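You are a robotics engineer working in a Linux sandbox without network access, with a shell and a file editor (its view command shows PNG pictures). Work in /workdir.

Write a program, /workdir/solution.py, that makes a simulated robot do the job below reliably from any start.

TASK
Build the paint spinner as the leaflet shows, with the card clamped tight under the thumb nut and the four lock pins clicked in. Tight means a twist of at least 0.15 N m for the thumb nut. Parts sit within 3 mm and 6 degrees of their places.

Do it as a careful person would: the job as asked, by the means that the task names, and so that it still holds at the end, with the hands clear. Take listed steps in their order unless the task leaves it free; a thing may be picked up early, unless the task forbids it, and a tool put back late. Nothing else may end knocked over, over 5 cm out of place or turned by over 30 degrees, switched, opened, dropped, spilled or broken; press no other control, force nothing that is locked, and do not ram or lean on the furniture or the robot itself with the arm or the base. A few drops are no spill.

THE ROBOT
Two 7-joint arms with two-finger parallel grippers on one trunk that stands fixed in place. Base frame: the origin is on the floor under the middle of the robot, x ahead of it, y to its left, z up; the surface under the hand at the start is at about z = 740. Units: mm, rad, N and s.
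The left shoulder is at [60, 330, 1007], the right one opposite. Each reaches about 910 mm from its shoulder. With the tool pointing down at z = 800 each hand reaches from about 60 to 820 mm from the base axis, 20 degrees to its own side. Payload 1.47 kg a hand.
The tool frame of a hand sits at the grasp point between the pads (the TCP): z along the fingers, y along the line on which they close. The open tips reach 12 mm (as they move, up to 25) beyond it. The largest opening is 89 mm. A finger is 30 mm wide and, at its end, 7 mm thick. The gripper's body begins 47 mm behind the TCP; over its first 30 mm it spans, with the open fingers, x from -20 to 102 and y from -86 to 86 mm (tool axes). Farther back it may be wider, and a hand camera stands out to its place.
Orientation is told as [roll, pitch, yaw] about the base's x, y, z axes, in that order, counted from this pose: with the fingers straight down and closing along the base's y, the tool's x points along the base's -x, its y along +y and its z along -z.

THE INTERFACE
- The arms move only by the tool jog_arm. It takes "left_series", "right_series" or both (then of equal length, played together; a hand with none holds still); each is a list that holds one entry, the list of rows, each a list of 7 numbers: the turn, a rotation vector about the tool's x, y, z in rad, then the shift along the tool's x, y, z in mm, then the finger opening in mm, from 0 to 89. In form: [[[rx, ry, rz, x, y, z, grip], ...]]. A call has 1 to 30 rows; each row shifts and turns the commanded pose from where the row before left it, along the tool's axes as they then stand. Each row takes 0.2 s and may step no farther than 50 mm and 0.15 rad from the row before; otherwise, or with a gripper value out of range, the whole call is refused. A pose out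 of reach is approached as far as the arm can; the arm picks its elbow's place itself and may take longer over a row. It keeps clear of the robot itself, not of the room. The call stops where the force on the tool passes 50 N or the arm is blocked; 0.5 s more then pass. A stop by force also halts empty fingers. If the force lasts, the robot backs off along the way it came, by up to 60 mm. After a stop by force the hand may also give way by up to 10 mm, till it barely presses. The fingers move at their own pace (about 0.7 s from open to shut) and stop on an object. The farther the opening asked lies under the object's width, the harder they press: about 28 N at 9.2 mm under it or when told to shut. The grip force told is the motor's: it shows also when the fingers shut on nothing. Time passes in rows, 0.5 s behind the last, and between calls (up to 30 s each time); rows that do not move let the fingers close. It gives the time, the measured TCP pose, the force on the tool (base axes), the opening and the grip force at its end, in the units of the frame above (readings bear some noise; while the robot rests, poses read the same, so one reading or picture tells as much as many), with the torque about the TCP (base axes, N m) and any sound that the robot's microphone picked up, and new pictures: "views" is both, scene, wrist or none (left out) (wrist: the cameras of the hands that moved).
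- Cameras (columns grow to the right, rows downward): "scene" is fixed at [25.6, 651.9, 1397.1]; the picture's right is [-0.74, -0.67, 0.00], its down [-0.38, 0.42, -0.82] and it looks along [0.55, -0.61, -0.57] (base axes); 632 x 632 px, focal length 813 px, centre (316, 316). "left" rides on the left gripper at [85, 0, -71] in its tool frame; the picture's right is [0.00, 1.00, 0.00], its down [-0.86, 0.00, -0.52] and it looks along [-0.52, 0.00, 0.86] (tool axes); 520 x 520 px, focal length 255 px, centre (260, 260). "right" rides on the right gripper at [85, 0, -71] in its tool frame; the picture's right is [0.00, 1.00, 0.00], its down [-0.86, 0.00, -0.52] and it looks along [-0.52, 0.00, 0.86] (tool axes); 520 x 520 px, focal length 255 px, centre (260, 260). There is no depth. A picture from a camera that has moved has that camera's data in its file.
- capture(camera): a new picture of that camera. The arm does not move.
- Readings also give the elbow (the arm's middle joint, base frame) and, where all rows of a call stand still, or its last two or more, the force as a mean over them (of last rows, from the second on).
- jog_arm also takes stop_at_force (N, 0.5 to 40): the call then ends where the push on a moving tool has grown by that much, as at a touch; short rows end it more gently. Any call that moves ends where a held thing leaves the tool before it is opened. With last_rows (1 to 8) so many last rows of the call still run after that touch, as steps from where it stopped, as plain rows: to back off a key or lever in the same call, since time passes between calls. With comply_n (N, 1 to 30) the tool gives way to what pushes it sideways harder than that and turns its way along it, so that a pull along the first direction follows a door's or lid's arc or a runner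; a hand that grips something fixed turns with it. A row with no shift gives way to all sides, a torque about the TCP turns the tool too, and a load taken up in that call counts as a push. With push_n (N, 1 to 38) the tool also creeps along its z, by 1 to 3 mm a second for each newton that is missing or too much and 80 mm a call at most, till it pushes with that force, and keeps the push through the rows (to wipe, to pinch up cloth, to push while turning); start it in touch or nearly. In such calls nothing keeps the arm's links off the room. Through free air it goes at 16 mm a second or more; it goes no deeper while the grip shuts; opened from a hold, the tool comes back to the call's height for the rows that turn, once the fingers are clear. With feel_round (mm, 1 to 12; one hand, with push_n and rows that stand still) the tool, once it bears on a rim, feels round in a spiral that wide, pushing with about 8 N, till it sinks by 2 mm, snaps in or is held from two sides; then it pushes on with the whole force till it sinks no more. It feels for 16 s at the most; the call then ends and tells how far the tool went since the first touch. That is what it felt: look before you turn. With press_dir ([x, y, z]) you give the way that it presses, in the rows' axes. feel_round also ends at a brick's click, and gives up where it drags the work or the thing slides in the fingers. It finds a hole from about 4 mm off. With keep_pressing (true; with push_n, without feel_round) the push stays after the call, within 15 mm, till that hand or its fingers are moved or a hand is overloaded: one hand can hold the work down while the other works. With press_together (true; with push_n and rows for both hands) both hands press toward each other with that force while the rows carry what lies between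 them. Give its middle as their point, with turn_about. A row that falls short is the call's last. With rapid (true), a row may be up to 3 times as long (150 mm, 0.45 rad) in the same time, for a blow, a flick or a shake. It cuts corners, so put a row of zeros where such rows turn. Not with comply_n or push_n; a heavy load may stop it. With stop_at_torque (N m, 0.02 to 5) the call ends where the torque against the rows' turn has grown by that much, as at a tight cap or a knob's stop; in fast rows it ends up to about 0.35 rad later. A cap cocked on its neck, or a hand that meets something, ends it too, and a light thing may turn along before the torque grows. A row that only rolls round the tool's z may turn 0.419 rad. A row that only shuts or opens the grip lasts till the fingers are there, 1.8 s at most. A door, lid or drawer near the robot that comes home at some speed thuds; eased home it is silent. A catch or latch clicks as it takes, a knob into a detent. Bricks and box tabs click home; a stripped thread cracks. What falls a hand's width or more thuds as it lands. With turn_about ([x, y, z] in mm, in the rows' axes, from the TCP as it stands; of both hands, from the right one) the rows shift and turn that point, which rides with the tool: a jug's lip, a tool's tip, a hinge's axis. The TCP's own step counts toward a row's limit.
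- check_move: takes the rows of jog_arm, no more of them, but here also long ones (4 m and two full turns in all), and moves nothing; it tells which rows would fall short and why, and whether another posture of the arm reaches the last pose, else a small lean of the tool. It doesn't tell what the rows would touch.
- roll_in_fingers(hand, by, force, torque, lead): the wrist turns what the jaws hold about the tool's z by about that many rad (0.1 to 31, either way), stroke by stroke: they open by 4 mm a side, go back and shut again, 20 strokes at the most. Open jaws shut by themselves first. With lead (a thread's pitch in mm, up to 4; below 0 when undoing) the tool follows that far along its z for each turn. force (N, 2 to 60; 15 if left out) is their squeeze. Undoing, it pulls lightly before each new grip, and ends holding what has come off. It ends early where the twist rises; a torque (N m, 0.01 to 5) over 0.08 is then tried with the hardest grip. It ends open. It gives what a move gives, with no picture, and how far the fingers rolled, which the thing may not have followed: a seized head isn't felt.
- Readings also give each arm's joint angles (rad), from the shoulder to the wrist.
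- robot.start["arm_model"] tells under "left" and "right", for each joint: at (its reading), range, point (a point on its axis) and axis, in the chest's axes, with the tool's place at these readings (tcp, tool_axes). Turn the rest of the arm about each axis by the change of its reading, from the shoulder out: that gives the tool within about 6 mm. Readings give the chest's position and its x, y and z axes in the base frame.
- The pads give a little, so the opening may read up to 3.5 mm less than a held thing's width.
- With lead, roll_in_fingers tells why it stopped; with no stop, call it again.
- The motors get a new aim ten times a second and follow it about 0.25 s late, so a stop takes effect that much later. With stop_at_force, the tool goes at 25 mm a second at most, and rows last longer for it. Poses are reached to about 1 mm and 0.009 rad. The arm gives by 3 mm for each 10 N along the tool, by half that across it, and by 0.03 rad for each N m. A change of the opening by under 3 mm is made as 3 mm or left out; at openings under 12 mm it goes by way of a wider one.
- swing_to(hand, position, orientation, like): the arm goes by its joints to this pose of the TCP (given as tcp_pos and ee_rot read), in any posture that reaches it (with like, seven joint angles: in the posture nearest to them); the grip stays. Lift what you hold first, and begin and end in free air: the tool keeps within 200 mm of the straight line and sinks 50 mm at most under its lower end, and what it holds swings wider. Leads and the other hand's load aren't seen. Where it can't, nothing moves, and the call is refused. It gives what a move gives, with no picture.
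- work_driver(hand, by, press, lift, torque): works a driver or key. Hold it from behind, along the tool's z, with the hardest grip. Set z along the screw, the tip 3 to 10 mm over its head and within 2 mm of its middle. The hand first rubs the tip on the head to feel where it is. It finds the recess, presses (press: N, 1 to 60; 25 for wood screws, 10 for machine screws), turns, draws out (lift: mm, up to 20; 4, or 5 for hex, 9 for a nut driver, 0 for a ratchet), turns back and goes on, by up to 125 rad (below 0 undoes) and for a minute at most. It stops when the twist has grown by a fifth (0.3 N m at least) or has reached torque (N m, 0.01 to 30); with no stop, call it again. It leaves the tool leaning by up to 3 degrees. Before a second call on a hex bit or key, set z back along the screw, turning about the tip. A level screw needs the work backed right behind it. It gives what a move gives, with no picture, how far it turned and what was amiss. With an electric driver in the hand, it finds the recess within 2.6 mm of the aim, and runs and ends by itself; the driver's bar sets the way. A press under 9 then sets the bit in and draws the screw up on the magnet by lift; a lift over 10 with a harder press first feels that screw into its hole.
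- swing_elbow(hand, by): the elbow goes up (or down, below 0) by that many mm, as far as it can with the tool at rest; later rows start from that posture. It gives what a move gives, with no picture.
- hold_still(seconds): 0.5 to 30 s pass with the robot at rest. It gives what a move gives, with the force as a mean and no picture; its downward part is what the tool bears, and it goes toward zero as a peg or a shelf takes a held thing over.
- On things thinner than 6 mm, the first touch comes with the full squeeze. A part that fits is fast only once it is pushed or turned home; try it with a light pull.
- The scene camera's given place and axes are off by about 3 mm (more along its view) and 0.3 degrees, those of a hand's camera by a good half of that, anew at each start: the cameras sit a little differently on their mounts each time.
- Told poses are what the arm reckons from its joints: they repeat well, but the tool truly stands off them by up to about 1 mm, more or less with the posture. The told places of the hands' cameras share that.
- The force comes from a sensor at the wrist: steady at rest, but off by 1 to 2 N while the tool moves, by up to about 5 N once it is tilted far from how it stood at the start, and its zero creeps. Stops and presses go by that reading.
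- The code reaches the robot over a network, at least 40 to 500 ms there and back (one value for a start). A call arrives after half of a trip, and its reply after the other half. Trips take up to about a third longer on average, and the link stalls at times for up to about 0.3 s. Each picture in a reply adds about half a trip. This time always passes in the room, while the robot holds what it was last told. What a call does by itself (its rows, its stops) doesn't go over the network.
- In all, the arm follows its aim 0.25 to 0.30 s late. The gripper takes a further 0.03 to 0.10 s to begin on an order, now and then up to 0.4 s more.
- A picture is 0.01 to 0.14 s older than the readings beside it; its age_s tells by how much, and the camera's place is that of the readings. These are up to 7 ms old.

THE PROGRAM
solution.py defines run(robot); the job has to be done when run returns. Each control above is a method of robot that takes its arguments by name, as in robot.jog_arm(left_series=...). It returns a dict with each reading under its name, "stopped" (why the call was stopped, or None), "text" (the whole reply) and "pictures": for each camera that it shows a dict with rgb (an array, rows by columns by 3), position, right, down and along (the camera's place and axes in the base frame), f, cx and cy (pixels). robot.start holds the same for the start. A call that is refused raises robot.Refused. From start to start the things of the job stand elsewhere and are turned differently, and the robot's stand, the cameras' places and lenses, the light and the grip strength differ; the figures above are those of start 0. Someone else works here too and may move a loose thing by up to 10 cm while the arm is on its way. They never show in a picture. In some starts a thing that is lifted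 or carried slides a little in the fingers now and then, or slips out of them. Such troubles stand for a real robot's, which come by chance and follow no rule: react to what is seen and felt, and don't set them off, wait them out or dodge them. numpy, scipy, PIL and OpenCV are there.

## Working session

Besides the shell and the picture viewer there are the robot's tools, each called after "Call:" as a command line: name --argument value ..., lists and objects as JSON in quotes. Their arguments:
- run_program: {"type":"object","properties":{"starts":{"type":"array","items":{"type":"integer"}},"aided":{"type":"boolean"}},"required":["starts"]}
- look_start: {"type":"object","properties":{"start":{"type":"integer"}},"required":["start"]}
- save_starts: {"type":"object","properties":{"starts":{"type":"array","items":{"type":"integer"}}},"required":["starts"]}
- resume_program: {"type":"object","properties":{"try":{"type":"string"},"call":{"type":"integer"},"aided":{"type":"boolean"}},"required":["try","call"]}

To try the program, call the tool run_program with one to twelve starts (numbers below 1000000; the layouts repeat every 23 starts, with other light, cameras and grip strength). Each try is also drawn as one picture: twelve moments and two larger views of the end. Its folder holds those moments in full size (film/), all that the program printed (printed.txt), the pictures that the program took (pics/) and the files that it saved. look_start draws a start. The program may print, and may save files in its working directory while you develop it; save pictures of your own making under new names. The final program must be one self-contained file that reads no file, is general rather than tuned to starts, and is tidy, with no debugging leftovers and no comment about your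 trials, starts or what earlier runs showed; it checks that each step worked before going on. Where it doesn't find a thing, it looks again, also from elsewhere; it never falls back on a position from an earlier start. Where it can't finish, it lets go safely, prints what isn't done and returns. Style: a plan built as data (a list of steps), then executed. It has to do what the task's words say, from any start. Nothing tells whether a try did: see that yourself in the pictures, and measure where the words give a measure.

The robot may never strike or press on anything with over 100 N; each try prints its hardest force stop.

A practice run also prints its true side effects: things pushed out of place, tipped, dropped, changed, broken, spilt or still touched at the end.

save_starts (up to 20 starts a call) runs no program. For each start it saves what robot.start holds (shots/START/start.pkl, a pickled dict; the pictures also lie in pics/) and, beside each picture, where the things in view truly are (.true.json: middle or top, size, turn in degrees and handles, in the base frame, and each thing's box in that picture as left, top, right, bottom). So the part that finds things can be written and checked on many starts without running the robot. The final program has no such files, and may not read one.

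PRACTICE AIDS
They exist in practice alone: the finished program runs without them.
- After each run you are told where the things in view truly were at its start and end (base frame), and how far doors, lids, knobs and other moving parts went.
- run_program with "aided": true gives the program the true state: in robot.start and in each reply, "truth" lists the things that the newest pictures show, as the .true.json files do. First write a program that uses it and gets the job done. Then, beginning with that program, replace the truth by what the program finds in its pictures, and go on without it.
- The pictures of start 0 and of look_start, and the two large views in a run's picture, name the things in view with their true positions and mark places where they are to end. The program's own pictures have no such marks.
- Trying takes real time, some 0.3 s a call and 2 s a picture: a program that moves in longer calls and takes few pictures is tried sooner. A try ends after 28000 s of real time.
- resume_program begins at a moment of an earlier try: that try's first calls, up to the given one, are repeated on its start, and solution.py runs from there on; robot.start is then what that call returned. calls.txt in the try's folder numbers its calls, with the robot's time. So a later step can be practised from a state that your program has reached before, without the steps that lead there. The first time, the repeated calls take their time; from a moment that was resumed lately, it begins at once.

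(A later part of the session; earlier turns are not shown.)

```bash
cd /workdir; wc -l dev/p*.py; cat dev/p1_motion.py
```

```text
  172 dev/p1_motion.py
  266 dev/p2_hand.py
  168 dev/p3_shapes.py
  294 dev/p4_vision.py
  157 dev/p5_bench.py
  400 dev/p6_handling.py
  558 dev/p7_build.py
 2015 total
import contextlib
import copy
import functools
import itertools
import math
from collections import namedtuple

import cv2
import numpy as np
from scipy.spatial.transform import Rotation

rad = math.radians
UP = np.array([0.0, 0.0, 1.0])
FINGERS_DOWN = np.diag([-1.0, 1.0, -1.0])
QUARTER = math.pi / 2
SIDES = ("left", "right")
WIDE_OPEN = 89.0
TABLE = 740.0


class Trouble(Exception):
    """A step did not work."""


class Refusal(Trouble):
    """The robot did not take a call."""


# ---------------------------------------------------------------- geometry

def vec(*values):
    return np.array(values, float)


def length(v):
    return float(np.linalg.norm(v))


def unit(v):
    return np.asarray(v, float) / max(length(v), 1e-9)


def heading(angle):
    return vec(math.cos(angle), math.sin(angle), 0.0)


def level_part(v):
    return vec(v[0], v[1], 0.0)


def azimuth_of(v):
    return math.atan2(v[1], v[0])


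def wrap(angle, period=2 * math.pi):
    return (angle + period / 2) % period - period / 2


def turn(rotvec):
    return cv2.Rodrigues(np.asarray(rotvec, float))[0]


def rotvec_of(matrix):
    return Rotation.from_matrix(matrix).as_rotvec()


def angle_between(rot, other):
    return length(rotvec_of(rot.T @ other))


def spin(angle):
    return turn(UP * angle)


def turn_between(a, b):
    """The smallest turn that takes direction a to direction b."""
    axis = np.cross(unit(a), unit(b))
    return turn(unit(axis) * math.atan2(length(axis), float(unit(a) @ unit(b))))


def poses_between(start, stop, pace, long_way=False):
    """Even steps from one pose to another, the turn split into a lean and a roll."""
    (p0, rot0), (p1, rot1) = start, stop
    lean = rotvec_of(turn_between(rot0[:, 2], rot1[:, 2]))
    roll = rotvec_of((turn(lean) @ rot0).T @ rot1)[2]
    roll -= long_way * math.copysign(2 * math.pi, roll)
    count = max(1, math.ceil(max(length(p1 - p0) / pace, math.hypot(length(lean), roll) / 0.13)))
    return [(p0 + (p1 - p0) * t, turn(lean * t) @ rot0 @ spin(roll * t))
            for t in np.arange(1, count + 1) / count]


def tool_axes(camera_side, lean=0.0, lean_to=None):
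    """Fingers down with the camera toward camera_side, then leant to point toward lean_to."""
    toward = heading(camera_side if lean_to is None else lean_to)
    return turn(np.cross(toward, UP) * lean) @ spin(camera_side + math.pi) @ FINGERS_DOWN


def flat_axes(toward, dip, camera_sign):
    """Fingers pointing toward a heading, dipped, one above the other; the camera to one side."""
    return tool_axes(toward + camera_sign * QUARTER, QUARTER - dip, toward)


def tip_reach(opening):
    """How far the fingertips stand beyond the TCP."""
    return math.sqrt(55.0 ** 2 - (opening / 2 - 9.5) ** 2) - 30.0


class Chain:
    """The kinematics of one arm."""

    def __init__(self, model, chest, chest_axes):
        axes = np.array(chest_axes, float)
        self.zero = np.array(model["at"], float)
        self.low, self.high = np.array(model["range"], float).T
        self.points = np.array(model["point"], float) @ axes + chest
        self.axes = np.array([unit(a) for a in model["axis"]]) @ axes
        self.tcp = np.array(model["tcp"], float) @ axes + chest
        u, _, vt = np.linalg.svd((np.array(model["tool_axes"], float) @ axes).T)
        self.tool = u @ vt
        self.shoulder = self.points[0]
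        self.span = length(self.points[3] - self.shoulder) + length(self.points[4] - self.points[3])
        self.wrist = (self.points[4] - self.tcp) @ self.tool

    def stretch(self, p, rot):
        """How nearly straight the arm is at a pose: 1 is the end of its reach."""
        x, y, z = (self.shoulder - p) @ rot
        return math.hypot(math.hypot(x, y) - length(self.wrist[:2]), z - self.wrist[2]) / self.span

    def is_folded(self, p, rot):
        """Whether a pose brings the wrist too near the shoulder."""
        return length(level_part(p + self.wrist[2] * rot[:, 2] - self.shoulder)) < 260

    def forward(self, q):
        rot, shift = np.eye(3), np.zeros(3)
        points, axes = np.empty((7, 3)), np.empty((7, 3))
        for i in range(7):
            points[i], axes[i] = rot @ self.points[i] + shift, rot @ self.axes[i]
            rot = turn(axes[i] * (q[i] - self.zero[i])) @ rot
            shift = points[i] - rot @ self.points[i]
        return rot @ self.tcp + shift, rot @ self.tool, points, axes

    def solve(self, q, p, rot, rounds=12, tidy=0.0):
        """Joint angles near q for a pose, and by how many mm they miss it."""
        q = np.array(q, float)
        for _ in range(rounds):
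            at, axes_now, points, axes = self.forward(q)
            error = np.r_[(p - at) / 300, cv2.Rodrigues(rot @ axes_now.T)[0].ravel()]
            if length(error) < 1e-3 and not tidy:
                break
            jac = np.vstack([np.cross(axes, at - points).T / 300, axes.T])
            inverse = jac.T @ np.linalg.inv(jac @ jac.T + 1e-3 * np.eye(6))
            step = inverse @ error
            if tidy:
                wish = np.zeros(7)
                wish[2] = -tidy * q[2]
                step += wish - inverse @ (jac @ wish)
            q = q + step * min(1.0, 0.5 / max(np.abs(step).max(), 1e-9))
            q[:6] = np.clip(q[:6], self.low[:6], self.high[:6])
        return q, 300 * length(error)

    def posture(self, p, rot):
        """The elbow-up joint angles for a pose, and by how many mm they miss it."""
        side = np.sign(self.axes[0][2])
        wrist = p - 200 * rot[:, 2] - self.shoulder
        q = vec(side * azimuth_of(wrist), 0.5, 0.0, 1.6, 0.0, 1.0, 0.0)
        at, start = self.forward(q)[:2]
        lean = turn_between(start[:, 2], rot[:, 2])
        roll = rotvec_of((lean @ start).T @ rot)[2]
        q[6] += roll * np.sign(self.axes[6] @ self.tool[:, 2])
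        q, miss = self.solve(q, p, rot, rounds=25, tidy=0.3)
        q[6] = wrap(q[6])
        return q, miss
```

```bash
cd /workdir; cat dev/p2_hand.py
```

```text
# ---------------------------------------------------------------- the robot

WRIST_BEND = 0.4


class Rig:
    """The robot with its newest readings."""

    def __init__(self, robot):
        self.robot, self.reading = robot, dict(robot.start)
        self.hands = [Hand(self, side) for side in SIDES]
        self.snaps = 0

    def call(self, name, **arguments):
        try:
            reply = getattr(self.robot, name)(**arguments)
        except self.robot.Refused as refusal:
            raise Refusal(f"{name} was refused: {refusal}") from refusal
        self.reading.update(reply)
        self.snaps += "snap" in reply["text"]
        if reply.get("stopped"):
            for hand in self.hands:
                hand.take_over()
        return reply

    def move_together(self, stops):
        """Takes both hands a short way to their stops at once; gives the reply."""
        series = {}
        for hand, (p, rot) in stops.items():
            count = 4
            poses = [(hand.aim + (p - hand.aim) * min(1, row / count), rot) for row in range(1, count + 3)]
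            series[hand.side + "_series"] = [hand.rows_for(poses)]
        for hand, stop in stops.items():
            hand.aim, hand.aim_rot = stop
        return self.call("jog_arm", **series)


class Hand:
    """One arm with its gripper and camera; load is what it holds, in the tool frame."""

    def __init__(self, rig, side):
        self.rig, self.side = rig, side
        self.outward = 1.0 if side == "left" else -1.0
        start = rig.reading
        self.chain = Chain(start["arm_model"][side], np.array(start["chest position"]),
                           start["chest axes"])
        self.mount = (np.array(start["pictures"][side]["position"]) - self.p) @ self.rot
        self.grip, self.load, self.load_width = WIDE_OPEN, None, 0.0
        self.take_over()

    def read(self, name):
        return np.array(self.rig.reading[f"{self.side}_{name}"], float)

    @property
    def other(self):
        return self.rig.hands[1 - SIDES.index(self.side)]

    @property
    def p(self):
        return self.read("tcp_pos")

    @property
    def rot(self):
        return Rotation.from_euler("xyz", self.read("ee_rot")).as_matrix() @ FINGERS_DOWN

    @property
    def joints(self):
        return self.read("joint angles")

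    @property
    def opening(self):
        return float(self.read("grip_width"))

    @property
    def twisted(self):
        """Whether the arm has drifted far from its elbow-up posture."""
        return abs(self.joints[2]) > 1.1 or abs(self.joints[4]) > 1.5

    def is_at(self, p, rot, within=4.0):
        return length(self.p - p) < within and angle_between(self.rot, rot) < within / 100

    def take_over(self):
        """Goes on from the measured pose instead of the commanded one."""
        self.aim, self.aim_rot = self.p, self.rot

    def hold(self, thing):
        self.load = thing.at((thing.p - self.p) @ self.rot, self.rot.T @ thing.rot)

    def held(self):
        return self.load.at(self.p + self.rot @ self.load.p, self.rot @ self.load.rot)

    def pose_for(self, goal):
        """The pose that puts the load where the goal is."""
        rot = goal.rot @ self.load.rot.T
        return goal.p - rot @ self.load.p, rot

    def route(self, stops, pace=35.0):
        """Poses for rows through the stops, rolling the way round that the last joint allows."""
        poses, start, q = [], (self.aim, self.aim_rot), self.joints
        for stop in stops:
            best = None
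            for long_way in (False, True):
                leg = poses_between(start, stop, pace, long_way)
                end, over = q, 0.0
                for pose in leg[::-3][::-1]:
                    end = self.chain.solve(end, *pose, rounds=5)[0]
                    over = max(over, abs(end[6]) - self.chain.high[6])
                if best is None or over < best[0]:
                    best = over, leg, end
                if over < 0.02 or angle_between(start[1], stop[1]) < 0.2:
                    break
            poses += best[1]
            start, q = stop, best[2]
        return poses

    def strays(self, q):
        """Whether the arm hangs low or sticks out to the side at these joint angles."""
        elbow, wrist = self.chain.forward(q)[2][3:5]
        return (self.outward * elbow[1] > max(430, self.outward * wrist[1] - 20)
                or elbow[2] < TABLE + 340 or wrist[2] < TABLE + 110)

    def easy_rows(self, poses):
        """How many of the poses the arm will run through with its elbow up and its wrist bent."""
        q = self.joints
        for count, pose in enumerate(poses):
            q = self.chain.solve(q, *pose, rounds=5)[0]
            if self.strays(q) or abs(q[5]) < WRIST_BEND:
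                return count
        return len(poses)

    def follow(self, poses):
        """Runs through poses in free air, raising the elbow wherever it strays."""
        while poses:
            count = max(2, self.easy_rows(poses))
            stopped = self.play(poses[:count])
            if stopped:
                raise Trouble(f"the {self.side} hand was stopped: {stopped}")
            poses = poses[count:]
            if self.strays(self.joints):
                self.rig.call("swing_elbow", hand=self.side, by=300)

    def rows_for(self, poses):
        rows, p0, rot0 = [], self.aim, self.aim_rot
        for p1, rot1 in poses:
            rows.append([float(v) for v in (*rotvec_of(rot0.T @ rot1), *((p1 - p0) @ rot0), self.grip)])
            p0, rot0 = p1, rot1
        return rows

    def jog(self, rows, **options):
        return self.rig.call("jog_arm", **{self.side + "_series": [rows]}, **options)

    def play(self, poses, **options):
        """Runs through the poses; tells why it stopped, if it did."""
        while poses:
            poses = poses_between((self.aim, self.aim_rot), poses[0], 45.0) + poses[1:]
            part, poses = poses[:30], poses[30:]
            stopped = self.jog(self.rows_for(part), **options)["stopped"]
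            if stopped:
                return stopped
            self.aim, self.aim_rot = part[-1]
            if not self.is_at(*part[-1], within=9) or {"push_n", "comply_n"} & {*options}:
                self.take_over()
        return None

    def move(self, p, rot=None, pace=35.0, **options):
        stop = (np.array(p, float), self.aim_rot if rot is None else rot)
        return self.play(self.route([stop], pace), **options)

    def shift(self, step, pace=20.0, **options):
        return self.move(self.aim + step, pace=pace, **options)

    def roll(self, angle, sink=0.0, **options):
        """Turns about the tool's axis and moves along it."""
        count = max(1, math.ceil(abs(angle) / 0.3))
        return self.play([(self.aim + self.aim_rot[:, 2] * sink * t, self.aim_rot @ spin(angle * t))
                          for t in np.arange(1, count + 1) / count], **options)

    def settle(self, p, rot, within=0.6):
        """Brings the measured pose onto the wanted one, making up for the arm's lasting error."""
        for _ in range(4):
            miss, twist = p - self.p, rotvec_of(rot @ self.rot.T)
            if length(miss[:2]) < within and abs(miss[2]) < 2 * within and length(twist) < 0.007:
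                return
            share = 1.0 if length(miss) > 2 else 0.6
            if self.move(self.aim + share * miss, turn(twist) @ self.aim_rot, pace=12.0):
                break
        if not self.is_at(p, rot):
            raise Trouble(f"the {self.side} hand can't reach its pose")

    def press(self, force):
        """Pushes straight down and keeps pushing."""
        self.play([(self.aim, self.aim_rot)] * 10, push_n=force, keep_pressing=True,
                  press_dir=(-UP @ self.aim_rot).tolist())

    def swing(self, p, rot):
        """Goes to a pose by the joints, into the elbow-up posture."""
        angles = Rotation.from_matrix(rot @ FINGERS_DOWN).as_euler("xyz")
        self.rig.call("swing_to", hand=self.side, position=p.tolist(), orientation=angles.tolist(),
                      like=self.chain.posture(p, rot)[0].tolist())
        self.take_over()

        self.grip = float(opening)
        self.jog([[0.0] * 6 + [self.grip]])
        return self.opening

    def rest(self, seconds=0.5):
        """Waits; gives the mean force on the tool."""
        self.rig.call("hold_still", seconds=seconds)
        return self.read("force")

    def picture(self):
        self.rest()
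        picture = self.rig.call("capture", camera=self.side)["pictures"][self.side]
        return picture, np.array([picture[name] for name in ("right", "down", "along")], float)

    def look(self):
        picture, axes = self.picture()
        view = View(picture, self.p + self.rot @ self.mount, axes)
        view.hidden[435:] = True
        return view.behind([gripper_at(self.p, self.rot, self.opening, own=True)], grow=3)

    def align_camera(self, poses):
        """Finds where the camera truly sits from where it sees the open fingertips."""
        views = []
        for pose in poses:
            self.move(*pose)
            picture, axes = self.picture()
            views.append(View(picture, self.mount, axes @ self.rot))
            views[-1].hidden[372:] = True
        tips = Thing("fingertips", np.zeros(3), shape=Shape("dark", fingertips(self.opening)))
        tips = fit(views, tips, (2, 2, 2, 0, 0, 0), (12, 6, 3, 2))
        if tips.quality < 0.3:
            raise Trouble(f"the {self.side} camera doesn't show its fingertips")
        self.mount = self.mount - tips.p


class Push:
    """A hand that is to bear straight down on the spot right under it.

    Under load the arm gives way upward and away from its shoulder; the aims make up for both.
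    """

    def __init__(self, hand):
        self.hand, self.zero = hand, hand.rest()
        self.spot, self.rot = hand.p, hand.rot

    @property
    def force(self):
        return self.hand.read("force") - self.zero

    def feel_round(self, radius):
        """Slides round the spot in a widening and narrowing spiral."""
        hand = self.hand
        hand.play([(hand.aim + radius * math.sin(math.pi * t) * heading(6 * math.pi * t), hand.aim_rot)
                   for t in np.linspace(0, 1, 30)])

    def aim_for(self, wanted):
        """The next aim on the way to a push of that many newtons."""
        hand, force = self.hand, self.force
        more = np.clip(wanted - force[2], -8, 4)
        drift = level_part(hand.p - self.spot - 0.3 * force)
        give = 0.55 * UP + 0.2 * unit(level_part(hand.p - hand.chain.shoulder)) * (force[2] > 1.5)
        return hand.aim - 0.7 * drift - more * give, turn(0.7 * rotvec_of(self.rot @ hand.rot.T)) @ hand.aim_rot
```

```bash
cd /workdir; cat dev/p3_shapes.py dev/p4_vision.py
```

```text
# ---------------------------------------------------------------- shapes

def circle(radius, count=36, x=0.0):
    angles = 2 * math.pi * np.arange(count) / count
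    radius = radius * 3 / (2 + math.cos(math.pi / count) ** 2)
    return np.c_[x + radius * np.cos(angles), radius * np.sin(angles)]


def oblong(x0, x1, y0, y1):
    return np.array([[x1, y1], [x0, y1], [x0, y0], [x1, y0]], float)


def prism(outline, z0, z1):
    """The corners of a convex solid."""
    return np.vstack([np.c_[outline, np.full(len(outline), z)] for z in (z0, z1)])


def box(x0, x1, y0, y1, z0, z1):
    return prism(oblong(x0, x1, y0, y1), z0, z1)


def ring(outer, inner, z0, z1):
    """A plate with a hole, as convex solids."""
    return [prism(np.array([outer[i - 1], outer[i], inner[i], inner[i - 1]]), z0, z1)
            for i in range(len(outer))]


def square(half, count):
    points = circle(1.0, count)
    return half * points / np.abs(points).max(axis=1, keepdims=True)


def lugs(z0, z1):
    half = np.array([[90.9, 0], [90.9, 4.9], [85.4, 11], [81, 11], [64, 11], [64, 4.9]], float)
    outer = np.vstack([half, [[64, 0]], half[:0:-1] * (1, -1)])
    lug = ring(outer, circle(3.25, 12, HOLE_RADIUS), z0, z1)
    return [solid @ spin(rad(angle)).T for angle in (45, 135, 225, 315) for solid in lug]


def fingertips(opening):
    """The ends of both fingers in the tool frame, as the hand's camera sees them."""
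    end, gap = tip_reach(opening) - 1.1, opening / 2 + 0.2

    def plate(half, top, corner, y0, y1):
        edge = [(half, end - 26), (half, top - corner), (half - 0.3 * corner, top - 0.3 * corner),
                (half - corner, top)]
        return np.array([(s * x, y, z) for x, z in edge for s in (1, -1) for y in (y0, y1)])

    finger = [plate(15.2, end, 2.5, gap + 1.8, gap + 7.1), plate(14.7, end - 0.9, 2.9, gap, gap + 1.8),
              box(-8, 8.6, gap + 3, gap + 13, end - 26, end - 9.7)]
    return [solid * (1, s, 1) for solid in finger for s in (1, -1)]


def gripper_boxes(opening):
    """The gripper with its camera and wrist in the tool frame, as x, y and z ranges."""
    end, gap = tip_reach(opening), opening / 2
    finger = [(-15, 15, gap, gap + 7, end - 42, end),
              (-8, 8, gap, gap + 13, end - 42, end - 7),
              (-18, 18, gap, gap + 22, end - 54, end - 36),
              (-18, 18, 8, gap + 36, -50, end - 52),
              (-20, 20, 8, 52 + 0.4 * opening, -80, end - 60)]
    boxes = finger + [(x0, x1, -y1, -y0, z0, z1) for x0, x1, y0, y1, z0, z1 in finger]
    return np.array(boxes + [(-30, 30, -50, 50, -85, -47), (-38, 38, -54, 54, -150, -70),
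                             (-58, 0, -17, 17, -125, -82), (30, 80, -10, 10, -140, -85),
                             (72, 112, -17, 17, -102, -64), (-48, 48, -48, 48, -330, -140)], float)


@functools.lru_cache(maxsize=None)
def gripper_points(opening):
    """Points all over the gripper's surface, in the tool frame."""
    faces = []
    for ranges in gripper_boxes(opening):
        ticks = [np.linspace(a, b, math.ceil((b - a) / 6) + 1) for a, b in ranges.reshape(3, 2)]
        grid = np.stack(np.meshgrid(*ticks), axis=-1)
        outside = np.ones(grid.shape[:3], bool)
        outside[1:-1, 1:-1, 1:-1] = False
        faces.append(grid[outside])
    return np.vstack(faces)


class Shape:
    """Convex solids of one colour; period is the turn after which they look the same.

    bulk are the solids that take up room, where these are not just those that show in the colour;
    rough is how far the true outline strays from the solids'.
    """

    def __init__(self, colour, solids, period=None, bulk=(), rough=0.0):
        self.colour, self.period, self.rough = colour, period, rough
        self.corners = np.vstack(solids)
        cuts = np.cumsum([0] + [len(solid) for solid in solids])
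        self.solids = [slice(a, b) for a, b in zip(cuts, cuts[1:])]
        self.top = self.corners[:, 2].max()
        self.middle = (self.corners[:, 2].min() + self.top) / 2
        self.radius = np.hypot(*self.corners[:, :2].T).max()
        self.whole = Shape(colour, bulk) if bulk else self


HOLE_RADIUS = 80.9
PIN_HEAD, PIN_SHANK = 11.3, 10.0
PIN = [prism(circle(6.55, 16), -PIN_HEAD, 0),
       np.vstack([prism(circle(2.45, 12), 0, 8.6), prism(circle(1.8, 12), 8.6, PIN_SHANK)])]
SPINDLE = prism(circle(4, 12), 34, 56)
SHAPES = {
    "leaflet": Shape("pale", [np.vstack([box(-96, -94, -210, 210, 0, 1),
                                         box(38, 40, -210, 210, 264, 265)])], 2 * math.pi,
                     [box(-97 + 9.6 * i, 97, -210, 210, 0, 19 * (i + 1)) for i in range(14)]),
    "tub": Shape("teal", ring(circle(66.05, 48), circle(63, 48), 0, 30) + lugs(24, 30) +
                 ring(circle(65, 24), square(19, 24), 0, 4.5), QUARTER),
    "collar": Shape("yellow", ring(circle(66.2, 48), circle(62.8, 48), 5.5, 38.7) + lugs(5.5, 9.3) +
                    ring(circle(63, 48), circle(59.6, 48), 0, 7), QUARTER),
    "card": Shape("white", ring(circle(51.5), circle(6.3), 0, 1.2)),
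    "base": Shape("pale", [np.vstack([prism(circle(59.6), 13, 13.2), prism(circle(50.3), 14, 22)]),
                           prism(circle(18, 12), 22, 34)],
                  bulk=[np.vstack([prism(circle(60), 0, 13.2), prism(circle(50.3), 14, 22)]),
                        box(-18, 18, -18, 18, 22, 34), SPINDLE]),
    "platter": Shape("black", [prism(circle(49.6), 14.6, 16.6)],
                     bulk=[prism(circle(10, 12), 0, 15), prism(circle(49.6), 14.6, 16.6),
                           prism(circle(6, 12), 16, 34)]),
    "pin holder": Shape("wood", [box(-72.3, 72.3, -19.5, 19.5, 0, 16)], math.pi),
    "platter rest": Shape("wood", [prism(circle(34.6), 0, 8.2), prism(circle(3, 8), 8, 18)]),
    "card rest": Shape("wood", [prism(circle(39), 0, 18)]),
    "nut": Shape("red", [prism(circle(15.4, 24), 0.5, 14.5)], rough=0.8),
    "pin": Shape("blue", [solid @ turn(vec(0, QUARTER, 0)).T for solid in PIN], 2 * math.pi),
    "standing pin": Shape("blue", [solid + PIN_HEAD * UP for solid in PIN]),
    "bearing": Shape("pale", ring(circle(11.7, 24), circle(4.3, 24), 9.5, 10),
                     bulk=[prism(circle(12, 24), 0, 10)]),
    "boss": Shape("grey", [np.vstack([box(-18, 18, -18, 18, 32, 32), box(-16, 16, -16, 16, 34, 34)])],
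                  QUARTER),
}


class Thing:
    """A shape at a pose; p is the middle of its foot, or of a pin's shoulder."""

    def __init__(self, kind, p, rot=None, shape=None):
        self.kind, self.shape = kind, shape or SHAPES[kind]
        self.p = np.array(p, float)
        self.rot = np.eye(3) if rot is None else rot
        self.quality = 0.0

    @property
    def yaw(self):
        return azimuth_of(self.rot[:, 0])

    @property
    def tilt(self):
        return math.acos(min(1.0, self.rot[2, 2]))

    def at(self, p, rot=None):
        return Thing(self.kind, p, self.rot if rot is None else rot, self.shape)

    def whole(self):
        return Thing(self.kind, self.p, self.rot, self.shape.whole)

    def corners(self):
        return self.shape.corners @ self.rot.T + self.p

    def distance(self, p):
        return length((self.p - p)[:2])


def gripper_at(p, rot, opening, own=False):
    """A gripper as a thing that hides others; its own camera sees only the fingers."""
    boxes = gripper_boxes(opening)[:10 if own else None]
    return Thing("gripper", p, rot, Shape("dark", [box(*ranges) for ranges in boxes]))


# ---------------------------------------------------------------- seeing

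def colour_masks(rgb):
    """Sorts the pixels by their colour relative to the table top's."""
    smooth = cv2.GaussianBlur(rgb, (0, 0), 0.7) + 8
    r, g, b = smooth[:430:2, ::2].reshape(-1, 3).T
    pink = (r > 1.24 * g) & (r < 1.9 * g) & (b > 1.02 * g) & (b < r) & (r > 80)
    table = (np.median(np.c_[r, g, b][pink], axis=0) if pink.sum() > 300
             else vec(187, 133, 156))
    red, light, blue = np.moveaxis(np.log(smooth / table), 2, 0)
    red, blue = red - light, blue - light
    neutral = (red > -0.7) & (red < -0.18) & (blue > -0.25) & (blue < 0.25)
    return {
        "table": (np.abs(red - 0.04) < 0.2) & (np.abs(blue) < 0.16) & (light > -1.2),
        "teal": (red < -0.75) & (blue < 0.25) & (blue > -0.45),
        "yellow": (blue < -0.72) & (red > -0.5) & (red < 0.35),
        "wood": (blue < -0.22) & (blue > -1.1) & (red > -0.32) & (red < 0.4),
        "blue": (blue > 0.3) & (blue - red > 0.65),
        "red": (red > 0.42) & (red - blue > 0.42),
        "grey": neutral,
        "pale": neutral & (light > -0.75),
        "white": neutral & (light > -0.3),
        "black": (red < -0.1) & (red > -0.7) & (np.abs(blue - 0.1) < 0.33) & (light < -0.6),
        "dark": light < -0.9,
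    }


class View:
    """One picture with its camera's place; hidden marks what grippers cover."""

    def __init__(self, picture, eye, axes):
        self.rgb = np.asarray(picture["rgb"], np.float32)
        self.f, self.centre = picture["f"], vec(picture["cx"], picture["cy"]) - 0.5
        self.eye, self.axes = eye, axes
        self.masks = colour_masks(self.rgb)
        self.hidden = np.zeros(self.rgb.shape[:2], bool)

    def pixels(self, points):
        local = (points - self.eye) @ self.axes.T
        return self.centre + self.f * local[..., :2] / np.maximum(local[..., 2:], 8.0)

    def depth(self, points):
        return (points - self.eye) @ self.axes[2]

    def on_level(self, pixels, z):
        """Where the rays through the pixels meet a level plane."""
        rays = ((pixels - self.centre) / self.f) @ self.axes[:2] + self.axes[2]
        return self.eye + rays * (z - self.eye[2]) / np.minimum(rays[..., 2:], -0.02)

    def draw(self, things, grow=0, scale=1):
        mask = np.zeros(np.multiply(self.hidden.shape, scale), np.uint8)
        for thing in things:
            corners = thing.corners()
            ahead = self.depth(corners) > 8
            pixels = np.round(16 * ((self.pixels(corners) + 0.5) * scale - 0.5)).astype(np.int32)
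            for solid in thing.shape.solids:
                if ahead[solid].sum() > 2:
                    cv2.fillConvexPoly(mask, cv2.convexHull(pixels[solid][ahead[solid]]), 1, shift=4)
        if grow:
            mask = cv2.dilate(mask, np.ones((2 * grow + 1,) * 2, np.uint8))
        return mask > 0

    def behind(self, things, grow=2):
        """The same view with these things counted as hiding what lies behind them."""
        view = copy.copy(self)
        view.hidden = self.hidden | self.draw([thing.whole() for thing in things], grow)
        return view

    @staticmethod
    def sample(image, pixels, outside=0.0):
        grid = pixels.astype(np.float32)
        return cv2.remap(image.astype(np.float32, copy=False), grid[..., 0], grid[..., 1],
                         cv2.INTER_LINEAR, borderValue=outside)

    def outline(self, thing):
        """Points on the thing's visible silhouette, with its outward normals in the picture."""
        corners = thing.corners()
        pixels = self.pixels(corners).astype(np.float32)
        starts, ends = [], []
        for solid in thing.shape.solids:
            hull = solid.start + cv2.convexHull(pixels[solid], returnPoints=False).ravel()
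            starts += [*hull]
            ends += [*hull[1:], hull[0]]
        sides = pixels[ends] - pixels[starts]
        sizes = np.linalg.norm(sides, axis=1) + 1e-6
        counts = np.clip(np.round(sizes / 2.5), sizes > 0.7, 60).astype(int)
        side = np.repeat(np.arange(len(sizes)), counts)
        share = (np.arange(len(side)) - (np.cumsum(counts) - counts)[side] + 0.5) / counts[side]
        points = corners[starts][side] + share[:, None] * (corners[ends] - corners[starts])[side]
        normals = (sides[:, ::-1] * (1, -1) / sizes[:, None])[side]
        if not len(points):
            return points, normals
        at = self.pixels(points)
        covered = self.sample(self.draw([thing], scale=3), 3 * (at + 0.8 * normals)[None] + 1, 1.0)
        keep = (covered[0] < 0.3) & (self.sample(self.hidden, at[None], 1.0)[0] < 0.3)
        return points[keep], normals[keep]

    def edges(self, points, normals, colour, reach):
        """How many pixels along each normal the colour really ends; NaN where it doesn't."""
        steps = np.arange(-reach - 3, reach + 4)
        at = self.pixels(points)
        line = at[:, None] + steps[None, :, None] * normals[:, None]
        inside = self.sample(self.masks[colour], line)
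        blocked = self.sample(self.hidden, line, 1.0) > 0.3
        count = len(steps) - 5
        drop = sum(inside[:, i:i + count] - inside[:, 5 - i:5 - i + count] for i in range(3)) / 3
        drop[blocked[:, :count] | blocked[:, 5:]] = 0
        offsets = steps[:count] + 2.5
        best = np.argmax(np.where(drop > 0.55, drop - 0.4 * np.abs(offsets) / reach, -1), axis=1)
        found = drop[np.arange(len(at)), best] > 0.55
        shift = offsets[best]
        fine = np.arange(-2.5, 2.6, 0.5)
        for _ in range(2):
            line = at[:, None] + (shift[:, None] + fine)[..., None] * normals[:, None]
            shades = self.sample(self.rgb, line)
            inner, outer = shades[:, :2].mean(axis=1), shades[:, -2:].mean(axis=1)
            contrast = inner - outer
            share = (((shades[:, 1:-1] - outer[:, None]) * contrast[:, None]).sum(axis=2) /
                     ((contrast ** 2).sum(axis=1)[:, None] + 30))
            shift = shift + np.clip(4.5 * (np.clip(share, -0.1, 1.1).mean(axis=1) - 0.5), -1, 1)
        return np.where(found, shift, np.nan)


ON_LEVEL = (30, 30, 0, 0, 0, 0.5)


def fit(views, guess, freedom=ON_LEVEL, reaches=(6, 4, 2, 2), frame=np.eye(3)):
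    """Moves a thing till its silhouette lies on its colour's edges in the views.

    freedom tells how far it may be off: along the frame's axes in mm and about them in rad.
    """
    thing, moved = guess.at(guess.p), np.zeros(6)
    ways = np.kron(np.eye(2), frame) * freedom
    if not guess.shape.period:
        ways[3:] -= np.outer(guess.rot[:, 2], guess.rot[:, 2] @ ways[3:])
    slack = guess.shape.rough * views[0].f / length(guess.p - views[0].eye)
    for reach in reaches:
        rows, misses, expected = [], [], 0
        for view in views:
            points, normals = view.outline(thing)
            if not len(points):
                continue
            expected += len(points)
            miss = view.edges(points, normals, thing.shape.colour, reach + round(slack))
            slope = np.stack([((view.pixels(points + 0.1 * axis) - view.pixels(points)) *
                               normals).sum(axis=1) / 0.1 for axis in np.eye(3)], axis=1)
            rows.append(np.c_[slope, np.cross(points - thing.p, slope)][~np.isnan(miss)])
            misses.append(miss[~np.isnan(miss)])
        if sum(map(len, misses)) < 6:
            return guess.at(guess.p)
        near = np.maximum(1.0, 0.7 * np.linalg.norm(np.vstack(rows)[:, :3], axis=1)) + slack / 2
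        rows, misses = np.vstack(rows) @ ways, np.concatenate(misses)
        step = np.zeros(6)
        for width in np.geomspace(reach / 2, reach / 6, 4) + slack:
            weight = 1 / (1 + ((misses - rows @ step) / width) ** 2)
            step = np.linalg.solve(rows.T @ (rows * weight[:, None]) + 2 * np.eye(6),
                                   rows.T @ (misses * weight) - 2 * moved)
        moved += step
        thing = thing.at(thing.p + ways[:3] @ step, turn(ways[3:] @ step) @ thing.rot)
        thing.quality = float((np.abs(misses - rows @ step) < near).sum()) / max(expected, 16)
    return thing


def slide_onto(view, guess, reach):
    """The level shift and the yaw at which the silhouette covers most of its colour."""
    own, table = view.masks[guess.shape.colour], view.masks["table"]
    votes = np.where(view.hidden, -0.1, 1.25 * own - 0.75 * table - 0.25).astype(np.float32)
    votes = np.pad(votes, 2 * reach, constant_values=-0.1)
    wide = copy.copy(view)
    wide.centre, wide.hidden = view.centre + reach, np.pad(view.hidden, reach)
    period = guess.shape.period
    best, most = guess, -np.inf
    for yaw in np.arange(0, period, rad(20 if guess.shape.radius < 20 else 10)) if period else [0]:
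        thing = guess.at(guess.p, spin(wrap(yaw, period or 1.0)) @ guess.rot)
        mask = wide.draw([thing]).astype(np.uint8)
        x, y, w, h = cv2.boundingRect(mask)
        if w == 0:
            continue
        scores = cv2.matchTemplate(votes[y:y + h + 2 * reach, x:x + w + 2 * reach],
                                   mask[y:y + h, x:x + w].astype(np.float32), cv2.TM_CCORR)
        _, score, _, where = cv2.minMaxLoc(scores)
        if score > most:
            middle = thing.p + UP * thing.shape.middle
            there = view.on_level(view.pixels(middle) + where - reach, middle[2])
            best, most = thing.at(thing.p + there - middle), score
    return best


def shown(view, thing):
    """Which part of the thing's silhouette has its colour; none if the table shows through it."""
    mask = cv2.erode(view.draw([thing]).astype(np.uint8), np.ones((2, 2), np.uint8)) > 0
    seen = mask & ~view.hidden
    if (seen & view.masks["table"]).sum() >= 0.3 * seen.sum():
        return 0.0
    pixels = view.pixels(thing.corners())
    framed = np.mean(((pixels > 0) & (pixels < len(mask))).all(axis=1))
    return framed * (seen & view.masks[thing.shape.colour]).sum() / mask.sum()


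def is_gone(view, thing):
    """Whether the table shows where a thing should be."""
    pixels = view.pixels(thing.corners())
    if (view.sample(view.hidden, pixels[None], 1.0) < 0.5).mean() < 0.6:
        return False
    around = view.draw([thing], grow=3) & ~view.hidden
    seen = view.draw([thing]) & around
    return (view.masks["table"][seen].sum() > 0.7 * seen.sum() > 10 and
            view.masks[thing.shape.colour][around].sum() < 0.2 * seen.sum())


def search(view, kind, level, where, others=()):
    """The things of a kind that stand at that level, best first; where(points) says where to look."""
    shape = SHAPES[kind]
    middle = level + shape.middle
    free = view.masks[shape.colour] & ~view.behind(others, grow=1).hidden
    free = cv2.morphologyEx(free.astype(np.uint8), cv2.MORPH_OPEN, np.ones((3, 3), np.uint8))
    found = []
    for _ in range(10):
        count, labels, stats, centres = cv2.connectedComponentsWithStats(free)
        places = view.on_level(centres, middle)
        sizes = stats[:, cv2.CC_STAT_AREA] * where(places)
        blob = 1 + int(np.argmax(np.r_[sizes[1:], 0.5]))
        if blob == count:
            break
        guess = Thing(kind, vec(*places[blob, :2], level))
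        drawn = view.draw([guess]).sum()
        if 0.08 * drawn < sizes[blob] < 8 * drawn:
            reach = int(4 + 0.8 * shape.radius * view.f / view.depth(guess.p))
            if shape.radius > 20:
                guess = slide_onto(view, guess, reach)
            thing = fit([view], slide_onto(view, guess, min(reach, 20)), reaches=(4, 3, 2, 2))
            part = shown(view, thing)
            if thing.quality > 0.4 and part > 0.3 and where(thing.p):
                thing.quality *= part
                found.append(thing)
                before = free.sum()
                free[view.draw([thing], grow=2)] = 0
                if free.sum() < before - 0.2 * sizes[blob]:
                    continue
        free[labels == blob] = 0
    return sorted(found, key=lambda thing: -thing.quality)


def boss_yaw(view, base):
    """Which way the base's square boss is turned, from the edges on and round its top."""
    ticks = np.arange(-27.0, 27.1, 0.5)
    xs, ys = np.meshgrid(ticks, ticks)
    pixels = view.pixels(np.dstack([xs, ys, np.full_like(xs, 34.0)]) + base.p)
    spindle = Thing("spindle", base.p, shape=Shape("pale", [SPINDLE]))
    clear = view.sample(view.behind([spindle], grow=4).hidden, pixels, 1.0) == 0
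    grey = cv2.GaussianBlur(view.sample(view.rgb.mean(axis=2), pixels), (0, 0), 1.5)
    along_y, along_x = np.gradient(grey)
    slopes = (along_x + 1j * along_y)[clear & (np.hypot(xs, ys) < 27) & (np.hypot(xs, ys) > 13)]
    return float(np.angle((slopes ** 4 / (np.abs(slopes) ** 2 + 1e-6)).sum())) / 4


def table_extent(views):
    """The least and the greatest x and y of the table top, as far as the views show it."""
    xs, ys = np.arange(150.0, 1150, 5), np.arange(-900.0, 900, 5)
    grid = np.dstack([*np.meshgrid(xs, ys), np.full((len(ys), len(xs)), TABLE)])
    seen, pink = np.zeros((2, *grid.shape[:2]))
    for view in views:
        pixels = view.pixels(grid)
        clear = (view.sample(view.hidden, pixels, 1.0) < 0.1) & (view.depth(grid) > 50)
        seen += clear
        pink += clear * view.sample(view.masks["table"], pixels)
    top = cv2.morphologyEx((pink > 0.6 * seen).astype(np.uint8), cv2.MORPH_OPEN, np.ones((5, 5)))
    along, across = xs[top.sum(axis=0) > 70], ys[top.sum(axis=1) > 40]
    if not len(along) or not len(across):
        raise Trouble("the table is not to be seen")
    return vec(along[0], across[0]), vec(along[-1], across[-1])


def find_leaflet(views, where):
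    """The leaflet, from the front edge of the largest pale patch on the table."""
    best = None
    for view in views:
        rows, columns = np.indices(view.hidden.shape)
        places = view.on_level(np.dstack([columns, rows]), TABLE)
        pale = (view.masks["pale"] & ~view.hidden & where(places)).astype(np.uint8)
        pale = cv2.morphologyEx(pale, cv2.MORPH_CLOSE, np.ones((3, 3), np.uint8))
        count, labels = cv2.connectedComponents(cv2.erode(pale, np.ones((5, 5), np.uint8)))
        for patch in (places[labels == label] for label in range(1, count)):
            front = patch[patch[:, 0] < patch[:, 0].min() + 45]
            if np.ptp(front[:, 1]) < 150:
                continue
            for y in (front[:, 1].min() + 210, front[:, 1].max() - 210):
                thing = fit(views, Thing("leaflet", vec(front[:, 0].min() + 100, y, TABLE)),
                            (60, 60, 0, 0, 0, 0.1), (24, 16, 8, 4, 3))
                if best is None or thing.quality > best.quality:
                    best = thing
    return best if best and best.quality > 0.15 else None
```

```bash
cd /workdir; cat dev/p5_bench.py
```

```text
# ---------------------------------------------------------------- the table and what is on it

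COUNTS = {"tub": 1, "collar": 1, "base": 1, "card": 1, "platter": 1, "pin holder": 1,
          "platter rest": 1, "nut": 1, "pin": 4, "bearing": 1}
MOVABLE = ("base", "tub", "bearing", "platter", "nut", "collar", "pin")
LEVELS = {"card": 18.0, "pin": 6.6}
MAY_LEAN = (12, 12, 6, 0.06, 0.06, 0.5)


def level_of(kind):
    return TABLE + LEVELS.get(kind, 0.0)


class Relief:
    """The heights of things on a grid over the table, widened by several margins."""

    CELL, CORNER, SIZE = 2.0, vec(100, -1000), (1000, 550)
    MARGINS = (16, 10, 6, 3)

    def __init__(self, things, limits):
        self.heights = np.full(self.SIZE, np.inf, np.float32)
        (x0, y0), (x1, y1) = self.cells(np.array(limits))
        self.heights[y0:y1, x0:x1] = TABLE + 0.4
        solids = []
        for thing in things:
            corners = thing.whole().corners()
            solids += [corners[solid] for solid in thing.shape.whole.solids]
        for solid in sorted(solids, key=lambda solid: solid[:, 2].max()):
            cv2.fillConvexPoly(self.heights, cv2.convexHull(self.cells(solid)), solid[:, 2].max() + 2)
        self.widened = {margin: cv2.dilate(self.heights, cv2.getStructuringElement(
            cv2.MORPH_ELLIPSE, (2 * (margin // 2) + 1,) * 2)) for margin in self.MARGINS}

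    def cells(self, points):
        cells = np.round((points[..., :2] - self.CORNER) / self.CELL).astype(np.int32)
        return np.clip(cells, 0, (self.SIZE[1] - 1, self.SIZE[0] - 1)).astype(np.int32)

    def room(self, points):
        """The widest margin that the points keep from everything; 0 if they keep none."""
        x, y = self.cells(points).T
        return next((margin for margin in self.MARGINS
                     if (points[:, 2] > self.widened[margin][y, x]).all()), 0)


class Bench:
    """What is known of the table: things lie about on it, built is the spinner so far."""

    def __init__(self, hands):
        self.hands = hands
        self.things, self.built = [], []
        self.low, self.high = vec(300, -600), vec(1000, 600)

    def on_table(self, points):
        return ((points[..., :2] > self.low) & (points[..., :2] < self.high)).all(axis=-1)

    def of(self, kind):
        return [thing for thing in self.things if thing.kind == kind]

    def part(self, kind):
        return next((thing for thing in self.built if thing.kind == kind), None)

    def all(self, but=()):
        return [thing for thing in self.things + self.built if thing not in but]

    def loads(self):
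        return [hand.held() for hand in self.hands if hand.load]

    def lacking(self, kind):
        return COUNTS[kind] - sum(thing.kind == kind for thing in self.all() + self.loads())

    def relief(self, things=None):
        limits = (Relief.CORNER[0], self.low[1] - 25), (self.high[0], self.high[1] + 25)
        return Relief(self.all() if things is None else things, limits)

    def review(self, views):
        """Forgets the things in whose place the table shows, and searches for those it lacks."""
        views = [view.behind(self.loads()) for view in views]
        self.things = [thing for thing in self.things if thing.kind not in COUNTS
                       or not any(is_gone(view, thing) for view in views)]
        for kind in filter(self.lacking, COUNTS):
            found = [(thing, view) for view in views
                     for thing in search(view, kind, level_of(kind), self.on_table, self.all())]
            for thing, view in sorted(found, key=lambda pair: -pair[0].quality):
                if self.lacking(kind) > 0 and all(thing.distance(t.p) > 12 for t in self.of(kind)):
                    self.things.append(thing)
                    if kind == "platter":
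                        self.measure(view, thing)
                    if kind == "card" and not self.of("card rest"):
                        self.things.append(Thing("card rest", vec(*thing.p[:2], TABLE)))

    def measure(self, view, thing):
        """Corrects a thing's pose from a view; tells whether the view shows it there."""
        neighbours = [other for other in self.all(but=[thing])
                      if other.whole().corners()[:, 2].max() > thing.corners()[:, 2].max() + 2]
        view = view.behind(neighbours + self.loads())
        freedom = MAY_LEAN if thing.kind == "platter" else ON_LEVEL
        fits = [fit([view], guess, freedom, (8, 5, 3, 2, 2))
                for guess in (thing, slide_onto(view, thing, 20))]
        best = max(fits, key=lambda found: found.quality * shown(view, found))
        thing.quality = best.quality
        if best.quality < 0.4 or shown(view, best) < 0.2:
            return False
        thing.p, thing.rot = best.p, best.rot
        if thing.kind == "platter" and thing.tilt < rad(2.5):
            foot = min((TABLE, TABLE + 8), key=lambda z: abs(z - thing.p[2]))
            if abs(foot - thing.p[2]) < 4:
                best = fit([view], Thing("platter", vec(*thing.p[:2], foot)), reaches=(6, 3, 2))
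                thing.p, thing.rot = best.p, best.rot
        if thing.kind == "base":
            thing.rot = spin(boss_yaw(view, thing))
        return True

    def measure_around(self, view, middle):
        for thing in self.all(but=[middle, *self.built]):
            if thing.kind in COUNTS and thing.distance(middle.p) < 80 + thing.shape.radius:
                pixels = view.pixels(thing.corners())
                if (view.sample(view.hidden, pixels[None], 1.0) < 0.5).mean() > 0.7:
                    self.measure(view, thing)

    def follow_spinner(self, view):
        """Corrects the spinner's place from a view; tells whether the view shows it there."""
        known = self.part("collar") or self.part("tub") or self.part("base")
        view = view.behind(self.loads())
        seen = fit([view], known, reaches=(8, 5, 3, 2, 2))
        if seen.quality < 0.4:
            seen = next(iter(search(view, known.kind, known.p[2], self.on_table, self.things)), None)
            if seen is None:
                return False
        if known.kind == "base" and seen.distance(known.p) > 3:
            seen.rot = spin(boss_yaw(view, seen))
        twist, old = spin(wrap(seen.yaw - known.yaw, QUARTER)), known.p
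        for thing in self.built:
            thing.p, thing.rot = seen.p + twist @ (thing.p - old), twist @ thing.rot
        if known.kind == "tub" and not self.part("platter"):
            self.follow_boss(view)
        return True

    def follow_boss(self, view):
        """Corrects the spindle's place from the boss where it shows in the tub."""
        base, tub = self.part("base"), self.part("tub")
        boss = Thing("boss", vec(*tub.p[:2], TABLE), tub.rot)
        covers = [Thing("spindle", boss.p, shape=Shape("grey", [SPINDLE])),
                  *filter(None, [self.part("bearing")])]
        boss = fit([view.behind(covers, grow=3)], boss, (3, 3, 0, 0, 0, 0.03), (5, 3, 2, 2))
        if boss.quality > 0.5:
            base.p = boss.p

    def free_spots(self, radius, keep_free):
        """Places with room for a thing, each with how far it is from all else."""
        relief = self.relief(self.all() + keep_free)
        x, y = np.meshgrid(*(np.arange(size) * relief.CELL for size in relief.SIZE[::-1]))
        places = np.dstack([x, y]) + relief.CORNER
        free = (relief.heights < TABLE + 1) & self.on_table(places - 15) & self.on_table(places + 15)
        room = cv2.distanceTransform(free.astype(np.uint8), cv2.DIST_L2, 5) * relief.CELL - radius
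        places, room = places[::8, ::8], room[::8, ::8]
        return zip(places[room > 12], room[room > 12])
```

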